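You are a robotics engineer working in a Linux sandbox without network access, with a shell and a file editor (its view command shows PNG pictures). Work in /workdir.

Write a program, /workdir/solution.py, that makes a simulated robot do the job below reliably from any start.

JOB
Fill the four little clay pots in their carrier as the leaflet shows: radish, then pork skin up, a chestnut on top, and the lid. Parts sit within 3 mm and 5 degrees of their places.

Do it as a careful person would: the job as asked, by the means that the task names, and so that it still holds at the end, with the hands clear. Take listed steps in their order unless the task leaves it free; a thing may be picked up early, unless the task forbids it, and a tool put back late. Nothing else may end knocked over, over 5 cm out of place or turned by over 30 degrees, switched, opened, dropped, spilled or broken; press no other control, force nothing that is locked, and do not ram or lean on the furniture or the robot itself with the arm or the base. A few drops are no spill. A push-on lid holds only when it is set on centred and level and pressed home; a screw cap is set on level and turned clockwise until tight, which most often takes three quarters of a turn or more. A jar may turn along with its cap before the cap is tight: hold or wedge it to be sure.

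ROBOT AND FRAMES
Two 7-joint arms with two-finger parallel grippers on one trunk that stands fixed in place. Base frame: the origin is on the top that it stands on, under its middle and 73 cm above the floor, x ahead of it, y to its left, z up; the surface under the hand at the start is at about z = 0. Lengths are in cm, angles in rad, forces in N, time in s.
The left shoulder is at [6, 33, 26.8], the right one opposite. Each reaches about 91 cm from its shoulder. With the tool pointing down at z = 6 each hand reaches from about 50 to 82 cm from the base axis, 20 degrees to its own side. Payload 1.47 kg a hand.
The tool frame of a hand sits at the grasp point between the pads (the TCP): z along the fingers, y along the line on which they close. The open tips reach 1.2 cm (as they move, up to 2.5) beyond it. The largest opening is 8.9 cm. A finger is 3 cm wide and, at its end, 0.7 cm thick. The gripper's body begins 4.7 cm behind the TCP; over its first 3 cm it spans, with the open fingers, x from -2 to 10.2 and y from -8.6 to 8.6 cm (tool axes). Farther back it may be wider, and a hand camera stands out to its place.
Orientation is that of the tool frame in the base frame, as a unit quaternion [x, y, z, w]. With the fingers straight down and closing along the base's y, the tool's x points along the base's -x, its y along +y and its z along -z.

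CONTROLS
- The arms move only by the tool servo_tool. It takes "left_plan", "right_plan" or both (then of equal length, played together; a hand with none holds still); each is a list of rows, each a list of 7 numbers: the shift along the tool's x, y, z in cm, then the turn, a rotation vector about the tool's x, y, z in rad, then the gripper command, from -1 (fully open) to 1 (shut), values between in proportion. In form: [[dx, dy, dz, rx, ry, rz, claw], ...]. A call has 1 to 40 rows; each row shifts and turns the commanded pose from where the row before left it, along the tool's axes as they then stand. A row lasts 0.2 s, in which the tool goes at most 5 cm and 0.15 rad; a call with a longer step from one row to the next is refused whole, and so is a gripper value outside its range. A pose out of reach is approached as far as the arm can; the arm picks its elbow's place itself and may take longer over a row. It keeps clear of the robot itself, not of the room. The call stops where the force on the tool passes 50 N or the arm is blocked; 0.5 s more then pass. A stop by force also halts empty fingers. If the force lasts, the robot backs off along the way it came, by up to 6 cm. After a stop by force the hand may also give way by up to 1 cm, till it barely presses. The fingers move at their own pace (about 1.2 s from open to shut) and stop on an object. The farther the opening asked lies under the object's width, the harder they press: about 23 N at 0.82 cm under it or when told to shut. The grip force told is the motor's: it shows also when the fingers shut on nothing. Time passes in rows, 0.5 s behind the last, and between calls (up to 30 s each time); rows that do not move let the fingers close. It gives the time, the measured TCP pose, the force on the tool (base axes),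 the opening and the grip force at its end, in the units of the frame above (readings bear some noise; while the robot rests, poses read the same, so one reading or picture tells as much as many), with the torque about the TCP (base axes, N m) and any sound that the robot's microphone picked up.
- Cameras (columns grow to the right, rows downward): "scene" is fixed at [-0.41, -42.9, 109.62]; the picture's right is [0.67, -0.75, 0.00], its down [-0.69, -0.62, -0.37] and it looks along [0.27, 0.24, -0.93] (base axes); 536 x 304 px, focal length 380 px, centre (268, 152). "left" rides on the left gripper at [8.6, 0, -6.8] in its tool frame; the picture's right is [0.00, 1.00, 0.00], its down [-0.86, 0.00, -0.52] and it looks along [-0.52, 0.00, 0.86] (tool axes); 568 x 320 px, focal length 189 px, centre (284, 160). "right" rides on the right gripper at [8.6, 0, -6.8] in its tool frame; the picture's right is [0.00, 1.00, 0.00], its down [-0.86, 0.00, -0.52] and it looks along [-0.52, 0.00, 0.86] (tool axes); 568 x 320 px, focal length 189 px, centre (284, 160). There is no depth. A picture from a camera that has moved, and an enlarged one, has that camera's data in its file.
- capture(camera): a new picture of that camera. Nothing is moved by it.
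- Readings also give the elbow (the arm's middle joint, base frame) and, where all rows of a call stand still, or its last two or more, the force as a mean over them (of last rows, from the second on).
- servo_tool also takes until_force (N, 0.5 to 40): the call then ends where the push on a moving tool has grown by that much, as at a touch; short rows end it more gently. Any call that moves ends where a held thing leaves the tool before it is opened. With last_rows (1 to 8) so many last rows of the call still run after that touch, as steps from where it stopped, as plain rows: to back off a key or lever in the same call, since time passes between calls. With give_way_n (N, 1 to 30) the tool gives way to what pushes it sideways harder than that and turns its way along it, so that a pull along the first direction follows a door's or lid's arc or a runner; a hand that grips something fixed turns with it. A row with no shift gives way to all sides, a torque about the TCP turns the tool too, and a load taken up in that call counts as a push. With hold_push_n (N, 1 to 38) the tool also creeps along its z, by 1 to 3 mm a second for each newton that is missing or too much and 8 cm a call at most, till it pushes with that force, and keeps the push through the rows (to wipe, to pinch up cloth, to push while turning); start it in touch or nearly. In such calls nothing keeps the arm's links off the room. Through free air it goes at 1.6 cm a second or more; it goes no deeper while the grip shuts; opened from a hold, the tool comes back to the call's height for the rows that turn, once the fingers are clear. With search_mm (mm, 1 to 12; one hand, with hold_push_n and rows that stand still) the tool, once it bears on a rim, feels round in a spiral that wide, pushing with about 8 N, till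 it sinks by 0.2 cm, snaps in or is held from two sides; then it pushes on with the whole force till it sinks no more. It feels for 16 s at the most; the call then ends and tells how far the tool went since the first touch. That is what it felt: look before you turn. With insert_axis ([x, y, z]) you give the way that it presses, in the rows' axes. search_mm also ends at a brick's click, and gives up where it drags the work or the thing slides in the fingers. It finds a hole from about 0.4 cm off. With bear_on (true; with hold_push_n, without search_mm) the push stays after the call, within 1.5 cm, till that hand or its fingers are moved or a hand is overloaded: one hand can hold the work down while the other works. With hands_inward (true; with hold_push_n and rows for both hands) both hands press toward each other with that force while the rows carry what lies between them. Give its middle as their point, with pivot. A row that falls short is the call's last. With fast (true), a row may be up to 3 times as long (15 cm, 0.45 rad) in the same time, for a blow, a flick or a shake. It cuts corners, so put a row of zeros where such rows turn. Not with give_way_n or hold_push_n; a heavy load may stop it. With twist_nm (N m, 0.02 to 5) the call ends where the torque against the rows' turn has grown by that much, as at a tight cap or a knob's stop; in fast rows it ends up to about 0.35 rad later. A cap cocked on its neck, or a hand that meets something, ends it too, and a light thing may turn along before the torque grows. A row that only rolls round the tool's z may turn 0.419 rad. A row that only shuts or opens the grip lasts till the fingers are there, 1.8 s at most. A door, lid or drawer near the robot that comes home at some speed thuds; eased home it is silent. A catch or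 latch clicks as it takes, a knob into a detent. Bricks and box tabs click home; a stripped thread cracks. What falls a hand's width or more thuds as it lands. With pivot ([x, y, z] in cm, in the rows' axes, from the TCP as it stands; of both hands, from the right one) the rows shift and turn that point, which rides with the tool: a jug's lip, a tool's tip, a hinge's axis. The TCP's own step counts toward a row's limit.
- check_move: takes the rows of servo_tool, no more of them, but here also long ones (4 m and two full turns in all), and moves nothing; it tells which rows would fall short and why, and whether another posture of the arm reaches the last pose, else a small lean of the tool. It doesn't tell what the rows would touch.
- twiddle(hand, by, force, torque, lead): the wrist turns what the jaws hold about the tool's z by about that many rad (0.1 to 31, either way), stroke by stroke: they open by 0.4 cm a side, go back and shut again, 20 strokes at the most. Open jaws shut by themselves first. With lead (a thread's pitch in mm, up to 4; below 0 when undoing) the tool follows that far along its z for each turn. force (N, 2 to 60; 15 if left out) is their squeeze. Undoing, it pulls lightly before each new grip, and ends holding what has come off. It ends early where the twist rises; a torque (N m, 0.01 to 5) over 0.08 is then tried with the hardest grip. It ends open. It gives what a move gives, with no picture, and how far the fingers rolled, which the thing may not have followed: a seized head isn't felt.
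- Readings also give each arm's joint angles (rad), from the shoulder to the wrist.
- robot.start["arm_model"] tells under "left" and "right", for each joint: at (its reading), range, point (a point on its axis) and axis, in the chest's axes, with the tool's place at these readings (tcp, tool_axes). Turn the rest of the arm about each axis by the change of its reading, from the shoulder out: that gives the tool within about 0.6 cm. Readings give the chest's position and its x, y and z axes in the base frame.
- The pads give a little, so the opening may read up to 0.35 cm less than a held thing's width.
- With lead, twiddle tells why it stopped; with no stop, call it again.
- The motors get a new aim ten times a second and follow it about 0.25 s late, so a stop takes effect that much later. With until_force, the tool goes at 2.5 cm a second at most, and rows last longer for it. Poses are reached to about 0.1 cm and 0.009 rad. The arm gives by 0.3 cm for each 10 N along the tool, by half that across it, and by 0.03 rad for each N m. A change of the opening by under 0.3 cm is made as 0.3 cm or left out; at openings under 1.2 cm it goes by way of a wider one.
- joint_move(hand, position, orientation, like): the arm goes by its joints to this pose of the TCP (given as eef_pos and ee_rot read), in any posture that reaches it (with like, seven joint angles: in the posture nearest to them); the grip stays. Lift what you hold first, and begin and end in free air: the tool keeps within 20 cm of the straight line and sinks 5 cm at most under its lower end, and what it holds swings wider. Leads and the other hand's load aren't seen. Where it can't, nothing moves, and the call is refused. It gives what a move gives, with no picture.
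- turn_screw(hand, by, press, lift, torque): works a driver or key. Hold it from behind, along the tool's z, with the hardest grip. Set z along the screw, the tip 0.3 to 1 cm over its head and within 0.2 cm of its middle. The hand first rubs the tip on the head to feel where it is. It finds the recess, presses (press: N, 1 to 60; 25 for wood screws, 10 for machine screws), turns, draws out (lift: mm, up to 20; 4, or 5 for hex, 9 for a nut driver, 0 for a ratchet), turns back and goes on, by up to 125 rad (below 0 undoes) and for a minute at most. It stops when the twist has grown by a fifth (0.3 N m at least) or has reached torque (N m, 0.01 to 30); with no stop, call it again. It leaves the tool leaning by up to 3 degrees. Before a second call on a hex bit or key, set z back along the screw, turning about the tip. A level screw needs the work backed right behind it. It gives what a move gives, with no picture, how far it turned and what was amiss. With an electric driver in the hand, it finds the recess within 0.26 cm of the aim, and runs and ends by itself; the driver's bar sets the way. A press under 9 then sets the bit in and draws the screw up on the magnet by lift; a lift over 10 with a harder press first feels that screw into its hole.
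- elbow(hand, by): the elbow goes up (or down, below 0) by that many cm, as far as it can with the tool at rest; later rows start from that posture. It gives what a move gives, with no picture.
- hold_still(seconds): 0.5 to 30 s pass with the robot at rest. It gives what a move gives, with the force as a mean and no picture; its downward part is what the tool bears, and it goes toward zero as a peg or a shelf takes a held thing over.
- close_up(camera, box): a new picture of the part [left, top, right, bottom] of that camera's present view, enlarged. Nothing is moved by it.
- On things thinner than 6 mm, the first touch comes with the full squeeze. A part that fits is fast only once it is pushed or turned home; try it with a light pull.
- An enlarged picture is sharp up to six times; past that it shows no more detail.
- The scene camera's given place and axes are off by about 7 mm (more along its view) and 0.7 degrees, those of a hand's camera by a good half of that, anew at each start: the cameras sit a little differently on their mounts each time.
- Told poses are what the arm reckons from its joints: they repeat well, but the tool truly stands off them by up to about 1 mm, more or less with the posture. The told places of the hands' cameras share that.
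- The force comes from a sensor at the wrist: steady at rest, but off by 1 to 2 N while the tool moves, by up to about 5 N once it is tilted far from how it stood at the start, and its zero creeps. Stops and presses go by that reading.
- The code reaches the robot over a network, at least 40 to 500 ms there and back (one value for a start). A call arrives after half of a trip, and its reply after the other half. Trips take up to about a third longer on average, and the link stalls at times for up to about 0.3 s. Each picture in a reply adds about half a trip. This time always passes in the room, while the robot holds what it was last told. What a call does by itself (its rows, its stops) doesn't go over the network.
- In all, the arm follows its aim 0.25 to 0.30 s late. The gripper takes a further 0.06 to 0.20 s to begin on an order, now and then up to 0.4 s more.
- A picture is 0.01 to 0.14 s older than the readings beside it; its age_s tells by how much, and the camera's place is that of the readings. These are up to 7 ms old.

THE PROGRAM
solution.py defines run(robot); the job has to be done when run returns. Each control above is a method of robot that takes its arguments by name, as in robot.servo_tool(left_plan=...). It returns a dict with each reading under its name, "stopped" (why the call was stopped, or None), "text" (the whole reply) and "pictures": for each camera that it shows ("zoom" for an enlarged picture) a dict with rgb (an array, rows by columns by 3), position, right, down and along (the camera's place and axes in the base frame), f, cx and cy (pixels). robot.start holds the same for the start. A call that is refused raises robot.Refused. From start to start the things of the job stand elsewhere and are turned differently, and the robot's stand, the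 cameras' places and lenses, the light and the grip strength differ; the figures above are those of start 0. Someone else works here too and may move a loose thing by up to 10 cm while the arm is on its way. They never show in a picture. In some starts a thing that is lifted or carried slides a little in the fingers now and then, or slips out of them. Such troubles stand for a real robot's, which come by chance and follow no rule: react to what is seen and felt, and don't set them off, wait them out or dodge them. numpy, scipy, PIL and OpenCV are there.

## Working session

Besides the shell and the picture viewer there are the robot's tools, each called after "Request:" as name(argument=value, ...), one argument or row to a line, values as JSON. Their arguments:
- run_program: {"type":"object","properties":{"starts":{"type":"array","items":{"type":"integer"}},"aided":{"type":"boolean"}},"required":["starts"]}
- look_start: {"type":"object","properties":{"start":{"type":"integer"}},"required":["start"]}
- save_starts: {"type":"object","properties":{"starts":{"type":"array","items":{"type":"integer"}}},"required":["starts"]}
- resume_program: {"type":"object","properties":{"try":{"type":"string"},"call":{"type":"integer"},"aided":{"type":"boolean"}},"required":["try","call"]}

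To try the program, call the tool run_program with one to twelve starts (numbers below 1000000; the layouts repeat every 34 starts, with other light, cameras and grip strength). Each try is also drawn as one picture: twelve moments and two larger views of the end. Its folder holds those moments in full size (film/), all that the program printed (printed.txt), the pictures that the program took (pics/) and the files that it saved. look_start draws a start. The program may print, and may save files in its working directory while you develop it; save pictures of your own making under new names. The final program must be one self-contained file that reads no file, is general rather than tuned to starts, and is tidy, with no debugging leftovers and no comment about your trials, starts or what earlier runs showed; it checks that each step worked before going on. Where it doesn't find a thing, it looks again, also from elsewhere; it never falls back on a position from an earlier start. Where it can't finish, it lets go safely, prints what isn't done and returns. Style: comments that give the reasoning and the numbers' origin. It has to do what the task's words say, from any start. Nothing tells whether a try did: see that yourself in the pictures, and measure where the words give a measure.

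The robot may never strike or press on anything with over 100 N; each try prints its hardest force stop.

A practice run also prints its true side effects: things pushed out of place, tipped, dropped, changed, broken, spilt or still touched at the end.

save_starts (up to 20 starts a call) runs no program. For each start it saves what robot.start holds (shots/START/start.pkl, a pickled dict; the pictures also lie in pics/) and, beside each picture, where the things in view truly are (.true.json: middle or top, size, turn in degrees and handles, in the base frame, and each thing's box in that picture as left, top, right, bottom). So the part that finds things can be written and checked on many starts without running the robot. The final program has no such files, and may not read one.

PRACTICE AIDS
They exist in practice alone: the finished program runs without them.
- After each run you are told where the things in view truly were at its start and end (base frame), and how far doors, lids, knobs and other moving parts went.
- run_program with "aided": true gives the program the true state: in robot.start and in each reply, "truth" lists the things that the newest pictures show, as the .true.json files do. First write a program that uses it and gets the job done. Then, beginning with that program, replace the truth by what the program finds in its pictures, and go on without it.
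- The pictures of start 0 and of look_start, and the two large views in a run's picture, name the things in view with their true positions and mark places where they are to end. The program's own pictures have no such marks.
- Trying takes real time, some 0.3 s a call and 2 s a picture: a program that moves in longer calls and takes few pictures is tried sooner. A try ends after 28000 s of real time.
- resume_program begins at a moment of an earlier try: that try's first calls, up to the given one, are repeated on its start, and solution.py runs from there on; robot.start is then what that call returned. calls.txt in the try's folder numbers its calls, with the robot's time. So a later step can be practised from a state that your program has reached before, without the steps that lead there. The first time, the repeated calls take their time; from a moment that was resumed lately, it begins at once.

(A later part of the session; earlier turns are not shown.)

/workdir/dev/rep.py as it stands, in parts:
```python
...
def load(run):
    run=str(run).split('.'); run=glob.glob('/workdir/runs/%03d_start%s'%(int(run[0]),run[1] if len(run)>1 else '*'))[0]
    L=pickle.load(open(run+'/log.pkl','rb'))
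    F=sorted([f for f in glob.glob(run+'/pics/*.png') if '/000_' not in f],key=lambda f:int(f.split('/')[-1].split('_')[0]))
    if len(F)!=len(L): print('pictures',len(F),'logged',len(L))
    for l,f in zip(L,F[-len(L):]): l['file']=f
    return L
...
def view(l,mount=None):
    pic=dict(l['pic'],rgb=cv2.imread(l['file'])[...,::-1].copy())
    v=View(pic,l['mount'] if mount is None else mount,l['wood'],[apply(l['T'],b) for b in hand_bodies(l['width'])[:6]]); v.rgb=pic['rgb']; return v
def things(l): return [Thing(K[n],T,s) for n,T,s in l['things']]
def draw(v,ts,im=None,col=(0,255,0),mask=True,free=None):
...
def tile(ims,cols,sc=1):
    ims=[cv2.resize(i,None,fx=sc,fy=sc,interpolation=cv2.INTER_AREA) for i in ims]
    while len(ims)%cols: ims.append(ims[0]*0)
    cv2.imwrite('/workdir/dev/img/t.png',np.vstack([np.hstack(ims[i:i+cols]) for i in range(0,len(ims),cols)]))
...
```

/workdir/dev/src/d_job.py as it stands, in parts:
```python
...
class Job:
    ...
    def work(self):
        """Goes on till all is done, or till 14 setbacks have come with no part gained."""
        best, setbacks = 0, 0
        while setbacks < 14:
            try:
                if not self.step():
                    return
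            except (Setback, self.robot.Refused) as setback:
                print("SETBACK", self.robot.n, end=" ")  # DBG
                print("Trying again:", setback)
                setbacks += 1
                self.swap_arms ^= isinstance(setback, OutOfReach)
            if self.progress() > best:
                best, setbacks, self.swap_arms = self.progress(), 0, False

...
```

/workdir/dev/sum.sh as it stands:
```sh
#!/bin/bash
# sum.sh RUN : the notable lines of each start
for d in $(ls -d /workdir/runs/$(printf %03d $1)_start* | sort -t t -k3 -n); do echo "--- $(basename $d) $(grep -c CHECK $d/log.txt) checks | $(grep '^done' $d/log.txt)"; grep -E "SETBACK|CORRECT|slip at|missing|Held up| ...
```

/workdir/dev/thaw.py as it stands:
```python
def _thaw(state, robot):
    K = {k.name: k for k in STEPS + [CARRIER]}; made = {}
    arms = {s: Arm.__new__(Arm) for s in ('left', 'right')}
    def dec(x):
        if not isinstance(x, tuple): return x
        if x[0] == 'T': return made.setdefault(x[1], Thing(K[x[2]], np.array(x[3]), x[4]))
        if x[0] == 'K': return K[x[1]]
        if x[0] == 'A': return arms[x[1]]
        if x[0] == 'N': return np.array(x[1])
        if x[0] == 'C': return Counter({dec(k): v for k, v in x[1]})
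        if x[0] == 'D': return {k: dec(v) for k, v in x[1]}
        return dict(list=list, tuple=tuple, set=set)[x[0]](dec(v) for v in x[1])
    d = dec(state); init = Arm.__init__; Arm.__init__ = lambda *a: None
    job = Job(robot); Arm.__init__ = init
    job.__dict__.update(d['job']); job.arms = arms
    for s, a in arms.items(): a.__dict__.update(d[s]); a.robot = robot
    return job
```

```bash
cd /workdir; dev/sum.sh 30 7 | sed 's/Trying again: //' | cut -c1-110; python3 dev/st.py 30 | grep -v "^pictures"; grep -v "^   pic" runs/030_start24/log.txt | tail -32 | grep -E "CHECK|stays|examine" | cut -c1-250 | head -5
```

```text
--- 030_start15 0 checks | done [5, 5, 5, 5] time 1168.7
placed pot(34.83,-26.02,1.03|-88 t0 s0.88) shift 0.20 yaw 0.2 CORRECT
slip at [ 35.  -26.    6.8] 0.31 1.6 stopped in row 6 (left hand): the held thing left the tool; the commanded
SETBACK 123 the pot slipped out of the fingers
placed radish(35.09,-26.06,1.60|-87 t0 s1.00) shift 0.21 yaw 0.0 CORRECT
placed radish(24.05,-16.07,1.60|-88 t0 s1.00) shift 0.25 yaw 0.0 CORRECT
slip at [ 42.5 -20.8   9.9] 3.13 0.1 stopped in row 14 (right hand): the held thing left the tool; the command
SETBACK 383 the pork slipped out of the fingers
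--- 030_start16 2 checks | done [5, 5, 5, 5] time 987.0
SETBACK 99 found no way to take the pot
SETBACK 140 the pot is not where it seemed to be
SETBACK 179 found no way to take the pot
placed radish(25.69,-26.01,1.60|-88 t0 s1.00) shift 0.21 yaw 0.0 CORRECT
SETBACK 475 found no way to bring the chestnut to its place
SETBACK 488 found no way to look at the chestnut
HOVER ALARM
--- 030_start17 1 checks | done [5, 5, 5, 5] time 962.3
SETBACK 73 the pot is not where it seemed to be
--- 030_start18 0 checks | done [5, 5, 5, 5] time 1130.3
SETBACK 151 found no way to take the pot
placed radish(24.90,-24.71,1.60|-90 t0 s1.00) shift 0.30 yaw 0.0 CORRECT
placed radish(24.99,-24.72,1.60|-91 t0 s1.00) shift 0.21 yaw 0.0 CORRECT
placed radish(35.02,-13.99,1.60|-90 t0 s1.00) shift 0.40 yaw 0.0 CORRECT
placed chestnut(35.26,-13.97,5.70|-86 t0 s0.95) shift 0.27 yaw 2.7 CORRECT
placed chestnut(35.34,-13.94,5.70|-89 t0 s0.96) shift 0.21 yaw 0.0 CORRECT
placed chestnut(35.34,-13.95,5.70|-88 t0 s0.94) shift 0.20 yaw 0.6 CORRECT
--- 030_start19 0 checks | done [5, 5, 5, 5] time 965.4
SETBACK 226 the radish is not where it seemed to be
placed radish(36.93,-14.75,1.60|-86 t0 s0.74) shift 0.28 yaw 0.0 CORRECT
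placed radish(36.90,-14.73,1.60|-86 t0 s1.00) shift 0.25 yaw 0.0 CORRECT
placed radish(36.89,-14.74,1.60|-85 t0 s1.00) shift 0.23 yaw 0.0 CORRECT
placed radish(36.85,-14.76,1.60|-86 t0 s1.00) shift 0.20 yaw 0.0 CORRECT
--- 030_start20 1 checks | done [5, 5, 5, 5] time 1154.3
SETBACK 154 found no way to take the pot
slip at [30.5 -2.6  3.3] 3.96 0.0 stopped in row 16 (left hand): the held thing left the tool; the commanded p
SETBACK 205 the radish slipped out of the fingers
placed chestnut(25.96,-14.74,5.70|-88 t0 s0.93) shift 0.13 yaw 3.4 CORRECT
HOVER ALARM
--- 030_start21 0 checks | done [5, 5, 5, 5] time 1037.2
SETBACK 169 no pot is in sight
HOVER ALARM
--- 030_start22 0 checks | done [5, 5, 5, 5] time 883.7
placed radish(31.10,-4.62,1.60|-94 t0 s1.00) shift 0.30 yaw 0.0 CORRECT
placed radish(31.01,-4.54,1.60|-93 t0 s1.00) shift 0.20 yaw 0.0 CORRECT
HOVER ALARM
--- 030_start23 8 checks | done [5, 5, 5, 5] time 929.1
placed radish(26.87,-15.12,1.60|-89 t0 s1.00) shift 0.23 yaw 0.0 CORRECT
placed radish(26.86,-4.94,1.60|-89 t0 s1.00) shift 0.21 yaw 0.0 CORRECT
placed radish(37.12,-4.74,1.60|-90 t0 s1.00) shift 0.36 yaw 0.0 CORRECT
SETBACK 620 the right arm did not get there (None)
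--- 030_start24 14 checks | done [1, 1, 0, 0] time 238.4
placed pot(24.67,-14.64,1.03|-96 t0 s0.77) shift 0.24 yaw 0.6 CORRECT
SETBACK 147 found no way to bring the pot to its place
SETBACK 152 could not park the left arm
SETBACK 153 could not park the left arm
SETBACK 154 could not park the left arm
SETBACK 155 could not park the left arm
SETBACK 156 could not park the left arm
15 pot 4 0.15 2 t0 | radi 3 0.17 0 t0 | pork 3 0.12 0 t0 | ches 3 0.15 2 t6 | lid 3 0.15 0 t0
16 pot 4 0.10 0 t0 | radi 3 0.14 0 t0 | pork 3 0.14 1 t0 | ches 3 0.22 2 t6 | lid 3 0.14 0 t0
17 pot 4 0.19 0 t0 | radi 3 0.23 0 t0 | pork 3 0.19 0 t0 | ches 3 0.13 3 t6 | lid 3 0.19 0 t0
18 pot 4 0.14 1 t0 | radi 3 0.14 0 t0 | pork 3 0.14 1 t0 | ches 3 0.24 2 t6 | lid 3 0.11 0 t0
19 pot 3 0.15 0 t0 | radi 3 0.15 0 t0 | pork 3 0.19 0 t0 | ches 3 0.14 2 t6 | lid 3 0.15 0 t0
20 pot 4 0.18 0 t0 | radi 3 0.22 0 t0 | pork 3 0.12 1 t0 | ches 3 0.15 3 t6 | lid 3 0.22 0 t0
21 pot 3 0.18 0 t0 | radi 3 0.18 0 t0 | pork 3 0.18 0 t0 | ches 3 0.13 2 t6 | lid 3 0.18 0 t0
22 pot 3 0.18 1 t0 | radi 3 0.18 0 t0 | pork 3 0.18 0 t0 | ches 3 0.14 1 t6 | lid 3 0.18 0 t0
23 pot 4 0.14 0 t0 | radi 3 0.14 0 t0 | pork 3 0.14 0 t0 | ches 3 0.22 3 t6 | lid 3 0.14 0 t0
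24 pot 2 0.20 1 t0 | radi 0 | pork 0 | ches 0 | lid 0
   CHECK 157 left hand would fall short: row 9, 10, 11, 12, 13, 14, 15 (row 9: the arm would meet the robot's body; short by 4.6 cm and 0.227 rad; another posture of the arm reaches the last pose)
   CHECK 158 left hand would fall short: row 9, 10, 11, 12, 13, 14, 15 (row 9: the arm would meet the robot's body; short by 4.6 cm and 0.227 rad; another posture of the arm reaches the last pose)
   CHECK 159 left hand would fall short: row 9, 10, 11, 12, 13, 14, 15 (row 9: the arm would meet the robot's body; short by 4.6 cm and 0.227 rad; another posture of the arm reaches the last pose)
   CHECK 160 left hand would fall short: row 9, 10, 11, 12, 13, 14, 15 (row 9: the arm would meet the robot's body; short by 4.6 cm and 0.227 rad; another posture of the arm reaches the last pose)
   CHECK 161 left hand would fall short: row 9, 10, 11, 12, 13, 14, 15 (row 9: the arm would meet the robot's body; short by 4.6 cm and 0.227 rad; another posture of the arm reaches the last pose)
```

```bash
cd /workdir; grep -h -B1 "HOVER" runs/030_start*/log.txt | grep stays; grep -h "^stays" runs/030_start*/log.txt | sed 's/.* s\([0-9.]*\)) moved/\1/' | python3 -c "
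import sys,numpy as np
a=np.array([l.split() for l in sys.stdin],float); print(len(a),np.percentile(abs(a),[0,1,5,50,95,99,100],axis=0).round(2).T)"
grep -v "^   pic" runs/030_start24/log.txt | grep -B7 -A2 "SETBACK 147" | cut -c1-230; grep -B3 "no way" runs/030_start1[68]/log.txt runs/030_start20/log.txt -h | grep -v "pic\|stays\|==" | cut -c1-200; grep -B4 "SETBACK 620" runs/030_start23/log.txt | cut -c1-200; grep CHECK runs/030_start23/log.txt | cut -c1-170 | head -3; grep -B3 "SETBACK 169" runs/030_start21/log.txt | cut -c1-150
```

```text
stays carrier(29.73,-20.97,0.00|-88 t0 s0.00) moved 0.00 0.0
stays carrier(29.73,-20.97,0.00|-88 t0 s0.00) moved 0.00 0.0
stays carrier(30.95,-21.19,-0.09|-91 t0 s0.26) moved 0.07 -0.9
stays carrier(30.40,-19.37,0.00|-89 t0 s0.00) moved 0.00 0.0
stays carrier(31.20,-20.34,0.02|-94 t0 s0.43) moved 0.29 -2.5
stays carrier(29.46,-10.99,-0.04|-96 t0 s0.33) moved 0.05 -0.8
stays carrier(25.11,-9.24,-0.02|-94 t0 s0.36) moved 0.16 0.4
389 [[0.   0.32 0.56 0.76 0.92 0.94 0.95]
 [0.   0.   0.01 0.05 0.16 0.23 0.31]
 [0.   0.   0.   0.1  0.5  0.8  2.5 ]]
touch True [ 0.   -0.04  0.03]
placed pot(24.47,-14.81,1.02|-97 t0 s0.83) shift 0.05 yaw 0.3 
== pot 132 208.7
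stays carrier(30.28,-10.20,0.01|-96 t0 s0.92) moved 0.10 -0.0
examine pot(9.00,16.96,0.00|-95 t0 s0.68) pot(8.58,16.83,0.06|55 t0 s0.88)
gripped pot 7.85 23.5 at [ 8.56 16.79  5.63]
held pot [ 0.02 -0.   -0.05] score 0.68
SETBACK 147 Trying again: found no way to bring the pot to its place
== pot 151 238.4
   CHECK 152 left hand would fall short: row 9, 10, 11, 12, 13, 14, 15 (row 9: the arm would meet the robot's body; short by 4.6 cm and 0.227 rad; another posture of the arm reaches the last pose)
examine pot(15.00,-2.15,0.00|-90 t0 s0.83) pot(15.04,-2.18,0.07|-31 t0 s0.88)
SETBACK 99 Trying again: found no way to take the pot
--
examine pot(8.00,11.35,0.00|-90 t0 s0.71) pot(8.35,11.04,0.06|-95 t0 s0.91)
SETBACK 179 Trying again: found no way to take the pot
--
examine chestnut(37.50,-62.15,0.48|-90 t0 s0.84) chestnut(37.51,-61.94,0.42|-53 t0 s0.89)
gripped chestnut 2.61 4.8 at [ 37.49 -61.93   3.24]
held chestnut [ 0.08 -0.    0.04] score 0.84
SETBACK 475 Trying again: found no way to bring the chestnut to its place
SETBACK 488 Trying again: found no way to look at the chestnut
--
examine pot(61.00,16.82,0.00|-88 t0 s0.78) pot(60.91,16.21,0.07|-56 t0 s0.81)
SETBACK 151 Trying again: found no way to take the pot
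--
examine pot(8.00,10.34,0.00|-92 t0 s0.70) pot(7.92,10.18,0.10|-86 t0 s0.88)
SETBACK 154 Trying again: found no way to take the pot
   CHECK 614 right hand would fall short: row 8 (row 8: the arm would meet the robot's body; short by 1.7 cm and 0.14 rad; another posture of the arm reaches the last pose)
   CHECK 615 right hand would fall short: row 8 (row 8: the arm would meet the robot's body; short by 1.0 cm and 0.087 rad; another posture of the arm reaches the last pose)
   CHECK 616 right hand would fall short: row 8 (row 8: the arm would meet the robot's body; short by 2.2 cm and 0.209 rad; another posture of the arm reaches the last pose)
   CHECK 617 right hand would fall short: row 7 (row 7: the arm would meet the robot's body; short by 1.0 cm and 0.105 rad; another posture of the arm reaches the last pose)
SETBACK 620 Trying again: the right arm did not get there (None)
   CHECK 610 right hand would fall short: row 14 (row 14: the arm would meet the robot's body; short by 0.9 cm and 0.035 rad; another posture of the arm reaches the last 
   CHECK 611 right hand would fall short: row 14 (row 14: the arm would meet the robot's body; short by 3.2 cm and 0.14 rad; another posture of the arm reaches the last p
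   CHECK 612 right hand would fall short: row 9 (row 9: the arm would meet the robot's body; short by 1.1 cm and 0.07 rad; another posture of the arm reaches the last pos
== pot 144 225.1
stays carrier(29.28,-11.05,0.00|-95 t0 s0.92) moved 0.09 -0.2
   pic 153 elbow [-18.  42.  41.]
SETBACK 169 Trying again: no pot is in sight
```

```bash
cd /workdir; grep -A4 "SETBACK 169" runs/030_start21/log.txt | grep examine | cut -c1-150; grep -h ^leaflet runs/030_start21/log.txt runs/030_start18/log.txt; grep -A4 "SETBACK 151" runs/030_start18/log.txt | grep "examine\|gripped"| cut -c1-150;  grep -A6 "SETBACK 488" runs/030_start16/log.txt | grep "examine\|gripped"| cut -c1-150; python3 - <<'E'
import sys; sys.path.insert(0,'/workdir/dev')
from rep import *
L=load('30.21'); ls=[l for l in L if 144<l['n']<170 and l['point'] is None]; print([l['n'] for l in ls])
tile([draw(view(l),things(l),mask=False) for l in ls[:6]],3,0.9)
E
```

```text
examine pot(34.00,27.67,0.00|-95 t0 s0.84) pot(34.23,27.34,0.09|67 t0 s0.84)
leaflet [53.59 -7.83  1.3 ]
leaflet [ 52.89 -19.18   1.67]
examine chestnut(37.67,-61.97,0.49|-53 t0 s0.89) chestnut(37.62,-61.96,0.39|-52 t0 s0.90)
gripped chestnut 2.61 4.7 at [ 37.56 -61.98   3.2 ]
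[147, 150, 153, 157, 160, 163, 166, 169]
```

View /workdir/dev/img/t.png

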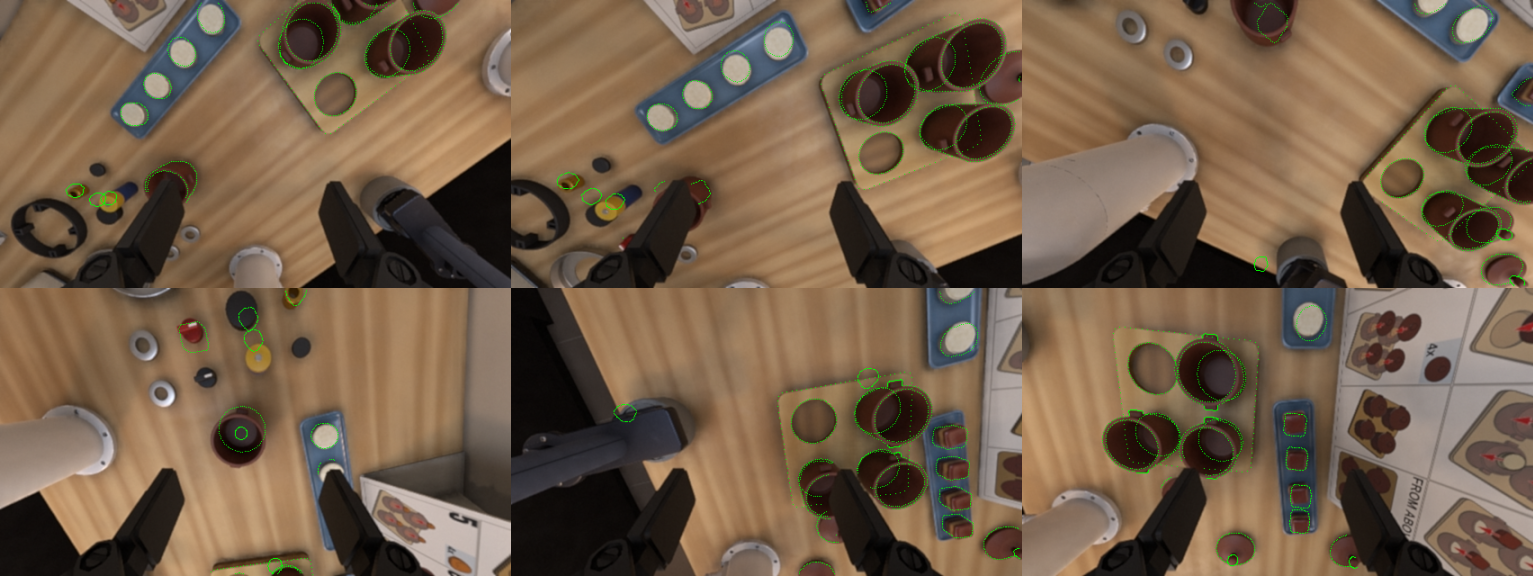

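```bash
cd /workdir/dev; wc -l src/*.py; cat src/a_shapes.py
```

```text
  216 src/a_shapes.py
  398 src/b_vision.py
  346 src/c_motion.py
  683 src/d_job.py
 1643 total
"""Fill four clay pots in their carrier as the leaflet shows.

The order is the leaflet's: the pots into the recesses with their ears in line,
then radish, pork (skin up, square to the carrier), chestnuts and lids.

Only the hand cameras are used.  A wide picture says roughly where things are;
the known shape of a thing is then fitted to its outline in enlarged pictures:
before it is picked up, while it is held, and after it has been set down.
Lengths are in cm, angles in rad, poses are 4 x 4 matrices in the base frame.
"""
import itertools
from collections import Counter
from dataclasses import dataclass
from functools import lru_cache

import cv2
import numpy as np
from scipy.ndimage import gaussian_filter1d
from scipy.optimize import least_squares
from scipy.spatial import ConvexHull
from scipy.spatial.transform import Rotation

PI = np.pi


class Setback(Exception):
    """A step did not work out; the scene is looked at afresh and the step tried again."""


class OutOfReach(Setback):
    """This arm has no way to do the step; the other one may."""


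# ---------------------------------------------------------------- geometry

def turn(vector):
    return Rotation.from_rotvec(vector).as_matrix()


def turn_vector(R):
    return Rotation.from_matrix(R).as_rotvec()


def about_z(angle):
    c, s = np.cos(angle), np.sin(angle)
    return np.array([[c, -s, 0], [s, c, 0], [0, 0, 1]])


def pose(place=(0, 0, 0), R=np.eye(3)):
    T = np.eye(4)
    T[:3, :3], T[:3, 3] = R, place
    return T


def apply(T, points):
    return np.asarray(points) @ T[:3, :3].T + T[:3, 3]


def inverse(T):
    return pose(-T[:3, :3].T @ T[:3, 3], T[:3, :3].T)


def raised(T, height):
    return pose((0, 0, height)) @ T


def wrap(angle, period=2 * PI):
    return (angle + period / 2) % period - period / 2


def yaw_of(T):
    """The turn about the vertical that is left when the tilt is taken out."""
    return np.arctan2(T[1, 0] - T[0, 1], T[0, 0] + T[1, 1])


def tilt_of(T):
    return np.arccos(np.clip(T[2, 2], -1, 1))


def norm(vectors):
    return np.linalg.norm(vectors, axis=-1)


def apart(A, B):
    """Level distance between two poses."""
    return norm(A[:2, 3] - B[:2, 3])


def cheapest_first(entries):
    return [item for _, item in sorted(entries, key=lambda entry: entry[0])]


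def grid(*axes):
    return np.stack(np.meshgrid(*axes, indexing="ij"), -1).reshape(-1, len(axes)).astype(float)


def ring(radius, z, count=48):
    a = np.arange(count) * 2 * PI / count
    return np.stack([radius * np.cos(a), radius * np.sin(a), np.full(count, float(z))], 1)


def lathe(*profile):
    return np.vstack([ring(radius, z) for radius, z in profile])


def square(half, corner, z):
    """A level square with rounded corners."""
    arc = ring(corner, z, 24)[:7] + [half - corner, half - corner, 0]
    return np.vstack([arc @ about_z(k * PI / 2).T for k in range(4)])


# ---------------------------------------------------------------- the things

@dataclass(eq=False)
class Kind:
    """A shape, with its origin under its middle, and the way to hold it.

    Sizes were measured in enlarged pictures and by the width of the jaws.
    """
    name: str
    colour: str
    solids: list            # convex bodies, the main one first
    marks: list = ()        # edges that show inside the outline
    period: float = 0       # it looks the same after this turn; 0 for a round thing
    seat: float = 0         # height of its foot when in place
    sure: float = 0.7       # its outline scores 0.07 or more above this; look-alikes stay below
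    grips: tuple = ()       # yaws of the hand against the thing; none for a round thing
    touch: float = 0        # height above its foot at which the pads take it
    depth: float = 0        # how far beyond the TCP that point lies on the pads
    width: float = 0        # the jaws' reading when it is held
    opening: float = 0      # the openings asked: to go round it, to hold it, to let it go
    squeeze: float = 0
    release: float = 0

    def __post_init__(self):
        self.points = np.vstack(self.solids)
        self.height = self.points[:, 2].max()
        self.radius = norm(self.solids[0][:, :2]).max()
        self.middle = np.array([0, 0, self.solids[0][:, 2].max() / 2])


# The recesses lie 10.4 apart, 3.7 in radius and 1 deep, in a board 21.2 square and 2 thick.
RECESSES = grid((5.2, -5.2), (5.2, -5.2), (0,))
CARRIER = Kind("carrier", "bamboo", [square(10.6, 1.2, 2.0)],
               [ring(3.7, 2.0) + place for place in RECESSES], period=PI / 2)

# The ears span 9.4, more than the jaws open: the pads stay 45 degrees or more away from them.
EAR = np.vstack([grid((3.7, 4.5), (-0.9, 0.9), (4.85, 5.05)), grid((3.7, 4.7), (-0.7, 0.7), (4.85, 5.05)),
                 grid((3.7, 4.5), (-0.7, 0.7), (4.7, 5.2))])
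POT = Kind("pot", "clay",
           [lathe((3.0, 0), (3.37, 0.8), (3.8, 2.2), (3.98, 6.09), (3.89, 6.2)), EAR, EAR * (-1, 1, 1)],
           [ring(3.52, 6.15)], period=PI, seat=1.0,
           grips=np.radians([0, 180, 20, 200, -20, 160, 40, 220, -40, 140]),
           touch=5.6, depth=0, width=7.87, opening=8.9, squeeze=0, release=8.9)

# Food is held 0.2 under its width, which the motor tells as 4 to 7 N.
RADISH = Kind("radish", "white", [lathe((1.95, 0), (2.1, 0.15), (2.1, 1.35), (1.95, 1.5))],
              seat=1.6, sure=0.67, touch=1.15, depth=2.0, width=4.19, opening=5.4, squeeze=4.0, release=4.6)

PORK = Kind("pork", "skin",
            [np.vstack([square(1.43, 0.39, 0), square(1.7, 0.58, 0.6),
                        square(1.67, 0.62, 2.37), square(1.44, 0.54, 2.66)])],
            period=PI / 2, seat=3.1, sure=0.68, grips=np.radians([0, 90, 180, 270]),
            touch=1.5, depth=1.9, width=3.3, opening=4.4, squeeze=3.12, release=3.8)

# The hull of a chestnut lying on its flat side with its tip along x, in tenths of a mm.
# Its width has a minimum at each grip listed, so the jaws do not turn it as they close.
CHESTNUT = Kind("chestnut", "gold", [np.array([
    [23, 57, 0], [-68, 50, 3], [30, -59, 6], [-47, -80, 8], [-18, 139, 22], [14, 131, 22],
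    [-70, 124, 28], [91, -57, 30], [-122, -60, 30], [-153, 8, 34], [-125, 89, 35], [103, 62, 42],
    [133, -15, 54], [-82, -117, 56], [-12, -133, 58], [127, -41, 61], [135, 26, 64],
    [22, 139, 65], [-159, 30, 74], [-130, -97, 87], [117, 54, 92], [-48, -141, 94],
    [-152, -40, 101], [-91, -126, 104], [110, -72, 108], [44, 128, 110], [92, -88, 119],
    [23, -131, 120], [119, -35, 123], [-114, 101, 125], [-135, 54, 134], [-4, 135, 135],
    [-43, -132, 146], [-98, 104, 147], [-38, 121, 161], [93, -3, 167], [-81, -98, 168],
    [-118, 0, 173], [66, -50, 173], [59, 43, 178], [-51, -90, 180], [-97, 14, 192],
    [-58, 65, 194], [-34, -20, 204]]) / 100],
    period=2 * PI, seat=5.7, sure=0.72, grips=np.radians([-43, 137, 20, 200, -82, 98]),
    touch=0.9, depth=1.9, width=2.7, opening=3.6, squeeze=2.7, release=3.3)

# The lid's plug, 0.6 tall, has about 1 mm of play in the pot's bore.  It is held by its knob.
LID = Kind("lid", "clay",
           [lathe((3.4, 0), (4.0, 0.62), (4.02, 0.9), (3.0, 1.45), (1.0, 2.0)),
            lathe((0.6, 2.5), (0.95, 2.9), (0.95, 3.45), (0.7, 3.7))],
           seat=6.6, sure=0.63, touch=3.2, depth=1.6, width=1.88, opening=3.6, squeeze=0, release=3.2)

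STEPS = [POT, RADISH, PORK, CHESTNUT, LID]
FOOD = [RADISH, PORK, CHESTNUT]
TRAY, RIM = 0.48, 1.0       # the heights of the food trays' floors and rims


@dataclass(eq=False)
class Thing:
    kind: Kind
    T: np.ndarray
    score: float = 0        # how well it matched the pictures, 0 to 1
    support: float = 0      # how many edge points of the pictures it explains

    @property
    def middle(self):
        return apply(self.T, self.kind.middle)


def hand_bodies(width):
    """The hand as convex bodies in the tool frame: pads, their backs, links, housing, camera."""
    tip = np.interp(width, (0, 3, 4.2, 5.8, 8, 8.9), (2.45, 2.5, 2.39, 2.2, 1.58, 1.25))
    y = width / 2
    finger = [grid((-1.55, 1.55), (y, y + 0.7), (tip - 4.1, tip)),
              grid((-0.9, 0.9), (y, y + 1.35), (tip - 4.1, tip - 0.85)),
              np.vstack([grid((-1.55, 1.55), (y, y + 1.6), (tip - 4.0,)),
                         grid((-1.55, 1.55), (2.5, min(y + 5, 8.6)), (tip - 7.4, -8))])]
    return finger + [body * (1, -1, 1) for body in finger] + [
        grid((-2.2, 3.9), (-5.3, 5.3), (-15, -4.7)),
        grid((3.9, 11.3), (-2.2, 2.2), (-11, -6.3)),
        grid((-5.9, -2.2), (-3, 3), (-13, -8)),
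        grid((-5, 5), (-5, 5), (-32, -15))]
```

```bash
cd /workdir/dev; cat src/b_vision.py
```

```text
# ---------------------------------------------------------------- pictures

def ramp(values, zero, one):
    return np.clip((values - zero) / (one - zero), 0, 1)


def sample(image, pixels):
    """Interpolated values of an image at an array of (column, row) pairs."""
    flat = pixels.reshape(-1, 2).astype(np.float32)
    padded = np.resize(flat, (len(flat) // 1024 + 1, 1024, 2))   # remap takes small sides only
    values = cv2.remap(image, padded, None, cv2.INTER_LINEAR, borderMode=cv2.BORDER_REPLICATE)
    tail = image.shape[2:]
    return values.reshape((-1,) + tail)[:len(flat)].reshape(pixels.shape[:-1] + tail)


def tones(rgb):
    """Redness, blueness and lightness as log ratios: a colour cast only shifts them."""
    r, g, b = np.moveaxis(np.log(rgb.astype(np.float32) + 6), -1, 0)
    return np.stack([r + b - 2 * g, b - r, g], -1)


class View:
    """A picture with its camera.  `mount` corrects the camera's told place and axes."""

    def __init__(self, picture, mount, wood, hand=()):
        rgb = np.asarray(picture["rgb"])
        self.size = np.array(rgb.shape[1::-1])
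        self.focal = picture["f"]
        self.centre = np.array([picture["cx"], picture["cy"]]) - 0.5
        axes = np.stack([picture["right"], picture["down"], picture["along"]], 1)
        self.told = pose(picture["position"], Rotation.from_matrix(axes).as_matrix())
        self.set_mount(mount)
        self.roots = np.sqrt(rgb.astype(np.float32))     # evens out the grain of light and dark
        self.tones = cv2.GaussianBlur(tones(rgb), (0, 0), 0.8) - np.float32(wood)
        self.colours = self.classify()
        self.free = np.ones(rgb.shape[:2], np.float32)   # 0 where the hand hides the scene
        for body in hand:
            self.paint(self.free, body, 0.1)

    def classify(self):
        """Likelihood maps.  Against the wood of the top, (red, blue, light) are about:
        clay (0.4, 0, -0.6), skin (0.55, -0.1, -0.7), radish (0, 0.33, 0.45),
        chestnut (-0.1, -0.35, 0), bamboo (-0.11, 0, 0.1), tray (0.05, 0.9, -0.3)."""
        red, blue, light = np.moveaxis(self.tones, -1, 0)
        pale = ramp(blue, 0.1, 0.22) * ramp(blue, 0.7, 0.55) * ramp(red, 0.28, 0.16)
        return {"clay": ramp(red, 0.14, 0.28),
                "skin": ramp(red, 0.08, 0.25) * ramp(blue, 0.7, 0.5),
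                "white": pale * ramp(light, -0.6, -0.1),
                "gold": ramp(red, 0.22, 0.08) * ramp(blue, 0.2, -0.15),
                "bamboo": ramp(red, 0.0, -0.12) * ramp(blue, 0.25, 0.1),
                "tray": ramp(blue, 0.5, 0.7)}

    def set_mount(self, mount):
        self.camera = self.told @ pose(mount[:3], turn(mount[3:]))

    def local(self, points):
        return (points - self.camera[:3, 3]) @ self.camera[:3, :3]

    def project(self, points):
        q = self.local(points)
        return self.centre + self.focal * q[..., :2] / np.maximum(q[..., 2:], 0.05)

    def scale(self, points):
        """Pixels to the cm at these points."""
        return self.focal / np.maximum(self.local(points)[..., 2], 0.05)

    def sees(self, pixels, free=None):
        inside = ((pixels > 2) & (pixels < self.size - 3)).all(-1)
        return inside & (sample(self.free if free is None else free, pixels) > 0.9)

    def paint(self, mask, body, margin=0.0):
        """Clears the mask where a convex body shows."""
        body = body[self.local(body)[:, 2] > 0.5]
        if len(body) >= 3:
            hull = cv2.convexHull(np.clip(self.project(body), -2e4, 2e4).astype(np.int32))
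            cv2.fillConvexPoly(mask, hull, 0)
            edge = min(margin * self.scale(body.mean(0)), 20)
            cv2.polylines(mask, [hull], True, 0, int(2 * edge) + 2)

    def free_of(self, others, thing):
        """The mask of where a thing is hidden neither by the hand nor by nearer things."""
        mask, eye = self.free.copy(), self.camera[:3, 3]
        for other in others:
            holds_it = other.kind is POT and norm((other.middle - thing.middle)[:2]) < 2.5
            if other is thing or other.kind is CARRIER:
                continue
            if holds_it and thing.kind is not LID:
                bore = np.ones_like(mask)
                self.paint(bore, apply(other.T, np.vstack([ring(3.5, 6.2), ring(3.5, 7.5)])))
                mask *= 1 - bore
            elif thing.kind is POT and norm((other.middle - thing.middle)[:2]) < 2.5 \
                    and other.kind is not LID:
                continue
            elif thing.kind is CARRIER or norm(other.middle - eye) < norm(thing.middle - eye):
                for solid in other.kind.solids:
                    self.paint(mask, apply(other.T, solid), 0.1)
        return mask


# ---------------------------------------------------------------- rough matching

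COMPASS = ring(1, 0, 12)[:, :2]
# Shadows change the lightness far more than the hue, so lightness counts for little.
TONE_WEIGHTS = np.float32([1.0, 0.8, 0.3])


def match(kind, R, places, view, free=None):
    """For each place: how well the shape, turned by R, fits a patch of its own colour
    with a rim of another (0 to 1), and which share of its outline is in sight."""
    body = kind.solids[0]
    body = body[::4] if len(body) > 60 else body
    pixels = view.project(places[:, None] + body @ R.T)
    corners = np.take_along_axis(pixels, (pixels @ COMPASS.T).argmax(1)[..., None], 1)
    rim = np.concatenate([corners, (corners + np.roll(corners, 1, 1)) / 2], 1)
    middle = rim.mean(1, keepdims=True)
    out = rim - middle
    gap = np.maximum(1.6, 0.3 * view.scale(places))[:, None, None]
    step = gap * out / (norm(out)[..., None] + 1e-6)
    inner, outer = rim - step, rim + step
    seen = view.sees(inner, free) & view.sees(outer, free)
    colour = view.colours[kind.colour]
    change = norm((sample(view.tones, inner) - sample(view.tones, outer)) * TONE_WEIGHTS)
    own = (sample(colour, inner) + sample(colour, middle + 0.45 * out)) / 2
    value = own * (1 - np.exp(-(change / 0.22) ** 2))
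    return (value * seen).sum(1) / np.maximum(seen.sum(1), 1), seen.mean(1)


def match_views(kind, R, places, views, masks=None):
    """`match` over several views, each weighted by how much of the thing it shows."""
    total, weight = np.zeros(len(places)), np.zeros(len(places))
    for view, free in zip(views, masks or [None] * len(views)):
        value, seen = match(kind, R, places, view, free)
        share = seen * (seen > 0.3)
        total, weight = total + value * share, weight + share
    return total / np.maximum(weight, 0.6), weight


def best_placing(views, probes, candidates):
    """The (x, y, yaw) at which probe points show what they should.
    A probe is (points, function from a view to an image, weight)."""
    c, s = np.cos(candidates[:, 2:]), np.sin(candidates[:, 2:])
    total = np.zeros(len(candidates))
    for points, image_of, weight in probes:
        x, y, z = points.T
        world = np.stack([candidates[:, :1] + c * x - s * y, candidates[:, 1:2] + s * x + c * y,
                          z + 0 * c], -1).astype(np.float32)
        values, count = 0, 0
        for view in views:
            pixels = view.project(world)
            seen = view.sees(pixels)
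            values = values + (sample(image_of(view), pixels) * seen).sum(1)
            count = count + seen.sum(1)
        # What is out of sight counts against a candidate.
        enough = np.maximum(count, 0.7 * len(points))
        total += weight * (values + (weight < 0) * (enough - count)) / enough
    return candidates[total.argmax()], total.max()


# ---------------------------------------------------------------- fine fitting

def outline(kind, T, view, free, spacing=0.35):
    """Points of the shape (own frame) on its visible edges, and their outward pixel normals."""
    bodies = list(kind.solids) + list(kind.marks)
    shown = [view.project(apply(T, body)).astype(np.float32) for body in bodies]
    hulls = [cv2.convexHull(pixels, returnPoints=False)[:, 0] for pixels in shown]
    scale = view.scale(apply(T, kind.middle))
    found = []
    for i, (body, pixels, a) in enumerate(zip(bodies, shown, hulls)):
        b = np.roll(a, -1)
        sides = pixels[b] - pixels[a]
        ends = np.r_[0, np.cumsum(norm(sides))]
        count = int(np.clip(ends[-1] / scale / spacing, 54, 96))
        at = (np.arange(count) + 0.5) * ends[-1] / count
        k = np.clip(np.searchsorted(ends, at) - 1, 0, len(a) - 1)
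        share = ((at - ends[k]) / np.maximum(norm(sides[k]), 1e-6))[:, None]
        spots = pixels[a[k]] + share * sides[k]
        normals = sides[k][:, ::-1] * (1, -1) / np.maximum(norm(sides[k]), 1e-6)[:, None]
        normals *= np.sign(np.sum(normals * (spots - spots.mean(0))))
        keep = view.sees(spots, free)
        for j in range(len(kind.solids)):
            if i != j and i < len(kind.solids) and not (kind is LID and i == 1):
                other = shown[j][hulls[j]]
                keep &= [cv2.pointPolygonTest(other, (float(u), float(v)), True) < -0.05 * scale
                         for u, v in spots]
        points = body[a[k]] + share * (body[b[k]] - body[a[k]])
        found.append((points[keep], normals[keep], np.full(keep.sum(), i)))
    return [np.concatenate(column) for column in zip(*found)]


def find_edges(view, colour, pixels, normals, reach):
    """Along each normal, the offset in pixels of the likeliest edge, and whether there is one."""
    steps = np.arange(-np.ceil(reach) - 4, np.ceil(reach) + 4.1, 1.0 if reach > 8 else 0.5)
    pitch = steps[1] - steps[0]
    lines = pixels[:, None] + steps[:, None] * normals[:, None]
    across = normals[:, None, ::-1] * (1, -1)
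    profile = np.mean([sample(view.roots, lines + k * across) for k in (-2, -1, 0, 1, 2)], 0)
    slope = norm(gaussian_filter1d(profile, 1 / pitch, axis=1, order=1, mode="nearest")) / pitch
    # An edge with the thing's colour inside and another outside beats a shadow's edge.
    own = view.colours[colour]
    shift = 3 * normals[:, None]
    value = np.sqrt(slope) * (0.6 + sample(own, lines - shift) * (1 - sample(own, lines + shift)))
    peak = (slope >= np.roll(slope, 1, 1)) & (slope >= np.roll(slope, -1, 1)) & (slope > 0.08)
    value *= peak * (abs(steps) <= reach) * (1 - 0.3 * (steps / reach) ** 2)
    k = np.clip(value.argmax(1), 1, len(steps) - 2)
    rows = np.arange(len(k))
    a, b, c = slope[rows, k - 1], slope[rows, k], slope[rows, k + 1]
    between = np.clip(0.5 * (a - c) / np.minimum(a - 2 * b + c, -1e-9), -0.5, 0.5)
    return steps[k] + pitch * between, value[rows, k] > 0


def fit(thing, views, masks, freedom, reaches=(0.5, 0.3, 0.2, 0.12, 0.1), axes=np.eye(3)):
    """Moves a shape till its outline lies on the pictures' edges.

    `freedom` holds the expected errors of the first guess: three shifts and three turns
    along `axes`.  The score is the share of the outline that ends within 0.6 mm of an edge.
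    """
    kind, centre = thing.kind, thing.middle

    def moved(x):
        R = turn(axes @ x[3:])
        return pose(centre - R @ centre + axes @ x[:3], R) @ thing.T

    x, freedom = np.zeros(6), np.asarray(freedom, float)
    for reach in reaches:
        T = moved(x)
        nudged = [moved(x + 1e-3 * e) for e in np.eye(6)]
        slopes, gaps, tolerances, total = [], [], [], 0
        for view, free in zip(views, masks):
            points, normals, _ = outline(kind, T, view, free)
            if len(points) == 0:
                continue
            scale, pixels = view.scale(apply(T, kind.middle)), view.project(apply(T, points))
            offsets, ok = find_edges(view, kind.colour, pixels, normals, max(reach * scale, 2))
            slope = [np.sum((view.project(apply(N, points)) - pixels) * normals, 1) for N in nudged]
            slopes.append(np.stack(slope, 1)[ok] / scale / 1e-3)
            gaps.append(offsets[ok] / scale)
            tolerances.append(np.full(ok.sum(), max(0.06, 0.8 / scale)))
            total += len(points)
        if total < 12:
            return Thing(kind, T, 0.0)
        J, gap, step = np.vstack(slopes), np.concatenate(gaps), np.zeros(6)
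        for width in (reach, reach / 2, reach / 4, reach / 4):
            # Neighbouring edge points err together, so each counts as good to 0.1 only.
            weight = 1 / (1 + ((gap - J @ step) / width) ** 2) / 0.1 ** 2
            step = np.linalg.solve((J.T * weight) @ J + np.diag(freedom ** -2),
                                   (J.T * weight) @ gap - x / freedom ** 2)
        x = x + step
        miss = (gap - J @ step) / np.concatenate(tolerances)
        support = np.exp(-miss ** 2).sum()
    return Thing(kind, moved(x), support / max(total, 30), support)


ON_A_SURFACE = (1, 1, 0.15, 0.004, 0.004, 0.3)
ANY_WAY = (1, 1, 1, 0.1, 0.1, 0.3)


def spun(thing, angle):
    """The same thing turned about its own upright axis."""
    return Thing(thing.kind, thing.T @ pose(R=about_z(angle)))


def refit(guess, views, masks, freedom, shift=0.5, swing=0.2):
    """The best fit from first guesses round a pose: gloss can fool the search by colour."""
    shifts = np.vstack([np.zeros(3), ring(shift, 0, 6)])
    fits = [fit(spun(Thing(guess.kind, pose(s) @ guess.T), a), views, masks, freedom, (0.3, 0.2, 0.12))
            for s in shifts for a in ((0, swing, -swing) if guess.kind.period else (0,))]
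    return fit(max(fits, key=lambda t: t.score), views, masks, freedom, (0.12, 0.1))


def locate(guess, views, masks, spread=2.0):
    """The pose of a thing that lies within `spread` of a guess, at any yaw."""
    kind = guess.kind
    steps = np.linspace(-spread, spread, 17)
    places = guess.T[:3, 3] + grid(steps, steps, (0,))
    turns = np.arange(0, kind.period, PI / 12) if kind.period else [0]
    tried = [spun(guess, a).T[:3, :3] for a in (turns if kind is PORK else [0])]
    values = np.array([match_views(kind, R, places, views, masks)[0] for R in tried])
    i, j = np.unravel_index(values.argmax(), values.shape)
    if values[i, j] < 0.15:
        return Thing(kind, guess.T, 0.0)
    thing = fit(Thing(kind, pose(places[j], tried[i])), views, masks, ON_A_SURFACE)
    if kind is POT:     # clay where the ears are, none just beside them
        ears, beside = (apply(thing.T, grid((-4.45, 4.45), ys, (4.95,))) for ys in ((-0.6, 0, 0.6), (-1.3, 1.3)))

        def clay(points, angle):
            R = thing.T[:3, :3] @ about_z(angle) @ thing.T[:3, :3].T
            points = thing.T[:3, 3] + (points - thing.T[:3, 3]) @ R.T
            return sum(np.mean(sample(view.colours["clay"], view.project(points))
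                               * view.sees(view.project(points))) for view in views)

        angle = max(np.arange(0, PI, 0.03), key=lambda a: clay(ears, a) - clay(beside, a))
        thing = fit(spun(thing, angle), views, masks, ON_A_SURFACE, (0.35, 0.25))
    if kind is CHESTNUT:
        thing = max((fit(spun(thing, a), views, masks, ON_A_SURFACE, (0.3, 0.15))
                     for a in turns), key=lambda t: t.support)
    return fit(thing, views, masks, ON_A_SURFACE, (0.2, 0.12, 0.1))


def fit_mount(views, carrier):
    """The camera's error on its mount, from pictures of the empty carrier taken all round.
    Gives the mount, the carrier's pose and the share of hole edges that agree with both."""
    def unpack(x):
        for view in views:
            view.set_mount(x[:6])
        return pose((x[6], x[7], 0), about_z(x[8]))

    x = np.r_[np.zeros(6), carrier.T[:2, 3], yaw_of(carrier.T)]
    # The mount is said to be off by about 4 mm and 0.4 degrees.
    prior = np.array([0.5, 0.5, 0.5, 0.008, 0.008, 0.008])
    starts = []
    for view in views:      # each picture finds the holes by itself, wherever the mount puts them
        view.set_mount(x[:6])
        near = grid(*[np.arange(-2, 2.1, 0.2) + at for at in x[6:8]], x[8] + np.arange(-3, 4) / 50)
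        (cx, cy, yaw), _ = best_placing([view], carrier_probes([False] * 4), near)
        rough = Thing(CARRIER, pose((cx, cy, 0), about_z(yaw)))
        starts.append(fit(rough, [view], [view.free], (1, 1, 1, 0.01, 0.01, 0.1)).T)
    for reach in (0.15, 0.1, 0.1):
        marks = []
        for view, T in zip(views, starts):
            points, normals, part = outline(CARRIER, T, view, view.free)
            pixels = view.project(apply(T, points))
            scale = view.scale(T[:3, 3])
            offsets, ok = find_edges(view, "bamboo", pixels, normals, max(reach * scale, 2))
            ok &= part > 0
            marks.append((points[ok], normals[ok], (pixels + offsets[:, None] * normals)[ok], scale))

        def misses(x):
            T = unpack(x)
            return np.concatenate(
                [np.sum((view.project(apply(T, points)) - found) * normals, 1) / scale
                 for view, (points, normals, found, scale) in zip(views, marks)]
                + [0.03 * x[:6] / prior])

        x = least_squares(misses, x, loss="soft_l1", f_scale=0.03).x
        starts = [unpack(x)] * len(views)
    return x[:6], starts[0], np.mean(abs(misses(x)) < 0.06)


def carrier_probes(filled):
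    """Bamboo inside its edge and none outside; a dark rim in each empty recess, else a pot."""
    def colour(name):
        return lambda view: view.colours[name]

    def light(view):
        return np.clip(view.tones[..., 2], -0.7, 0.6) + 0.7

    def border(half):
        side = grid((half,), np.linspace(-8, 8, 5), (2,))
        return np.vstack([side @ about_z(k * PI / 2).T for k in range(4)])

    def rings(radius, z, wanted):
        return [ring(radius, z, 8) + place for place, f in zip(RECESSES, filled) if f == wanted]

    probes = [(border(9.9), colour("bamboo"), 1), (border(11.4), colour("bamboo"), -1)]
    if any(filled):
        probes.append((np.vstack(rings(3.6, 7.2, True)), colour("clay"), 0.5 * sum(filled)))
    if not all(filled):
        weight = 0.5 * (4 - sum(filled))
        probes += [(np.vstack(rings(4.1, 2, False)), light, weight),
                   (np.vstack(rings(3.3, 2, False)), light, -weight)]
    return probes


# The leaflet stands behind the trays: 41.5 wide, leaning back by 30 degrees, 26.4 high.
LEAFLET_HALF, LEAFLET_TOP, LEAFLET_RUN = 20.75, 26.4, 0.565


def leaflet_body(x, y):
    return np.vstack([grid((x + LEAFLET_RUN * z - 0.3,), (y - LEAFLET_HALF, y + LEAFLET_HALF), (z,))
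                      for z in (0, LEAFLET_TOP)])


def leaflet_probes():
    """White margin just inside its foot and lower sides, none just outside them."""
    def frame(inset):
        z = np.array([1.5, 3, 4.5])
        foot = grid((0,), np.linspace(-19, 19, 14), (0,))
        foot += (inset * 0.5, 0, inset * 0.87) if inset > 0 else (inset, 0, 0)
        sides = [np.stack([LEAFLET_RUN * z, 0 * z + s * (LEAFLET_HALF - inset), z], 1)
                 for s in (1, -1)]
        return foot, np.vstack(sides)

    def paper(view):
        return view.colours["white"]

    return [(points, paper, np.sign(inset)) for inset in (0.7, -0.9) for points in frame(inset)]


def wood_tones(view):
    """The colour of the bare top, which fills most of the space before the robot."""
    pixels = view.project(grid(np.arange(14, 46), np.arange(-50, 50), (0,)))
    values = sample(view.tones, pixels[view.sees(pixels)])
    wood = np.median(values, 0)
    for _ in range(3):
        wood = np.median(values[norm((values - wood) * TONE_WEIGHTS) < 0.25], 0)
    return wood
```

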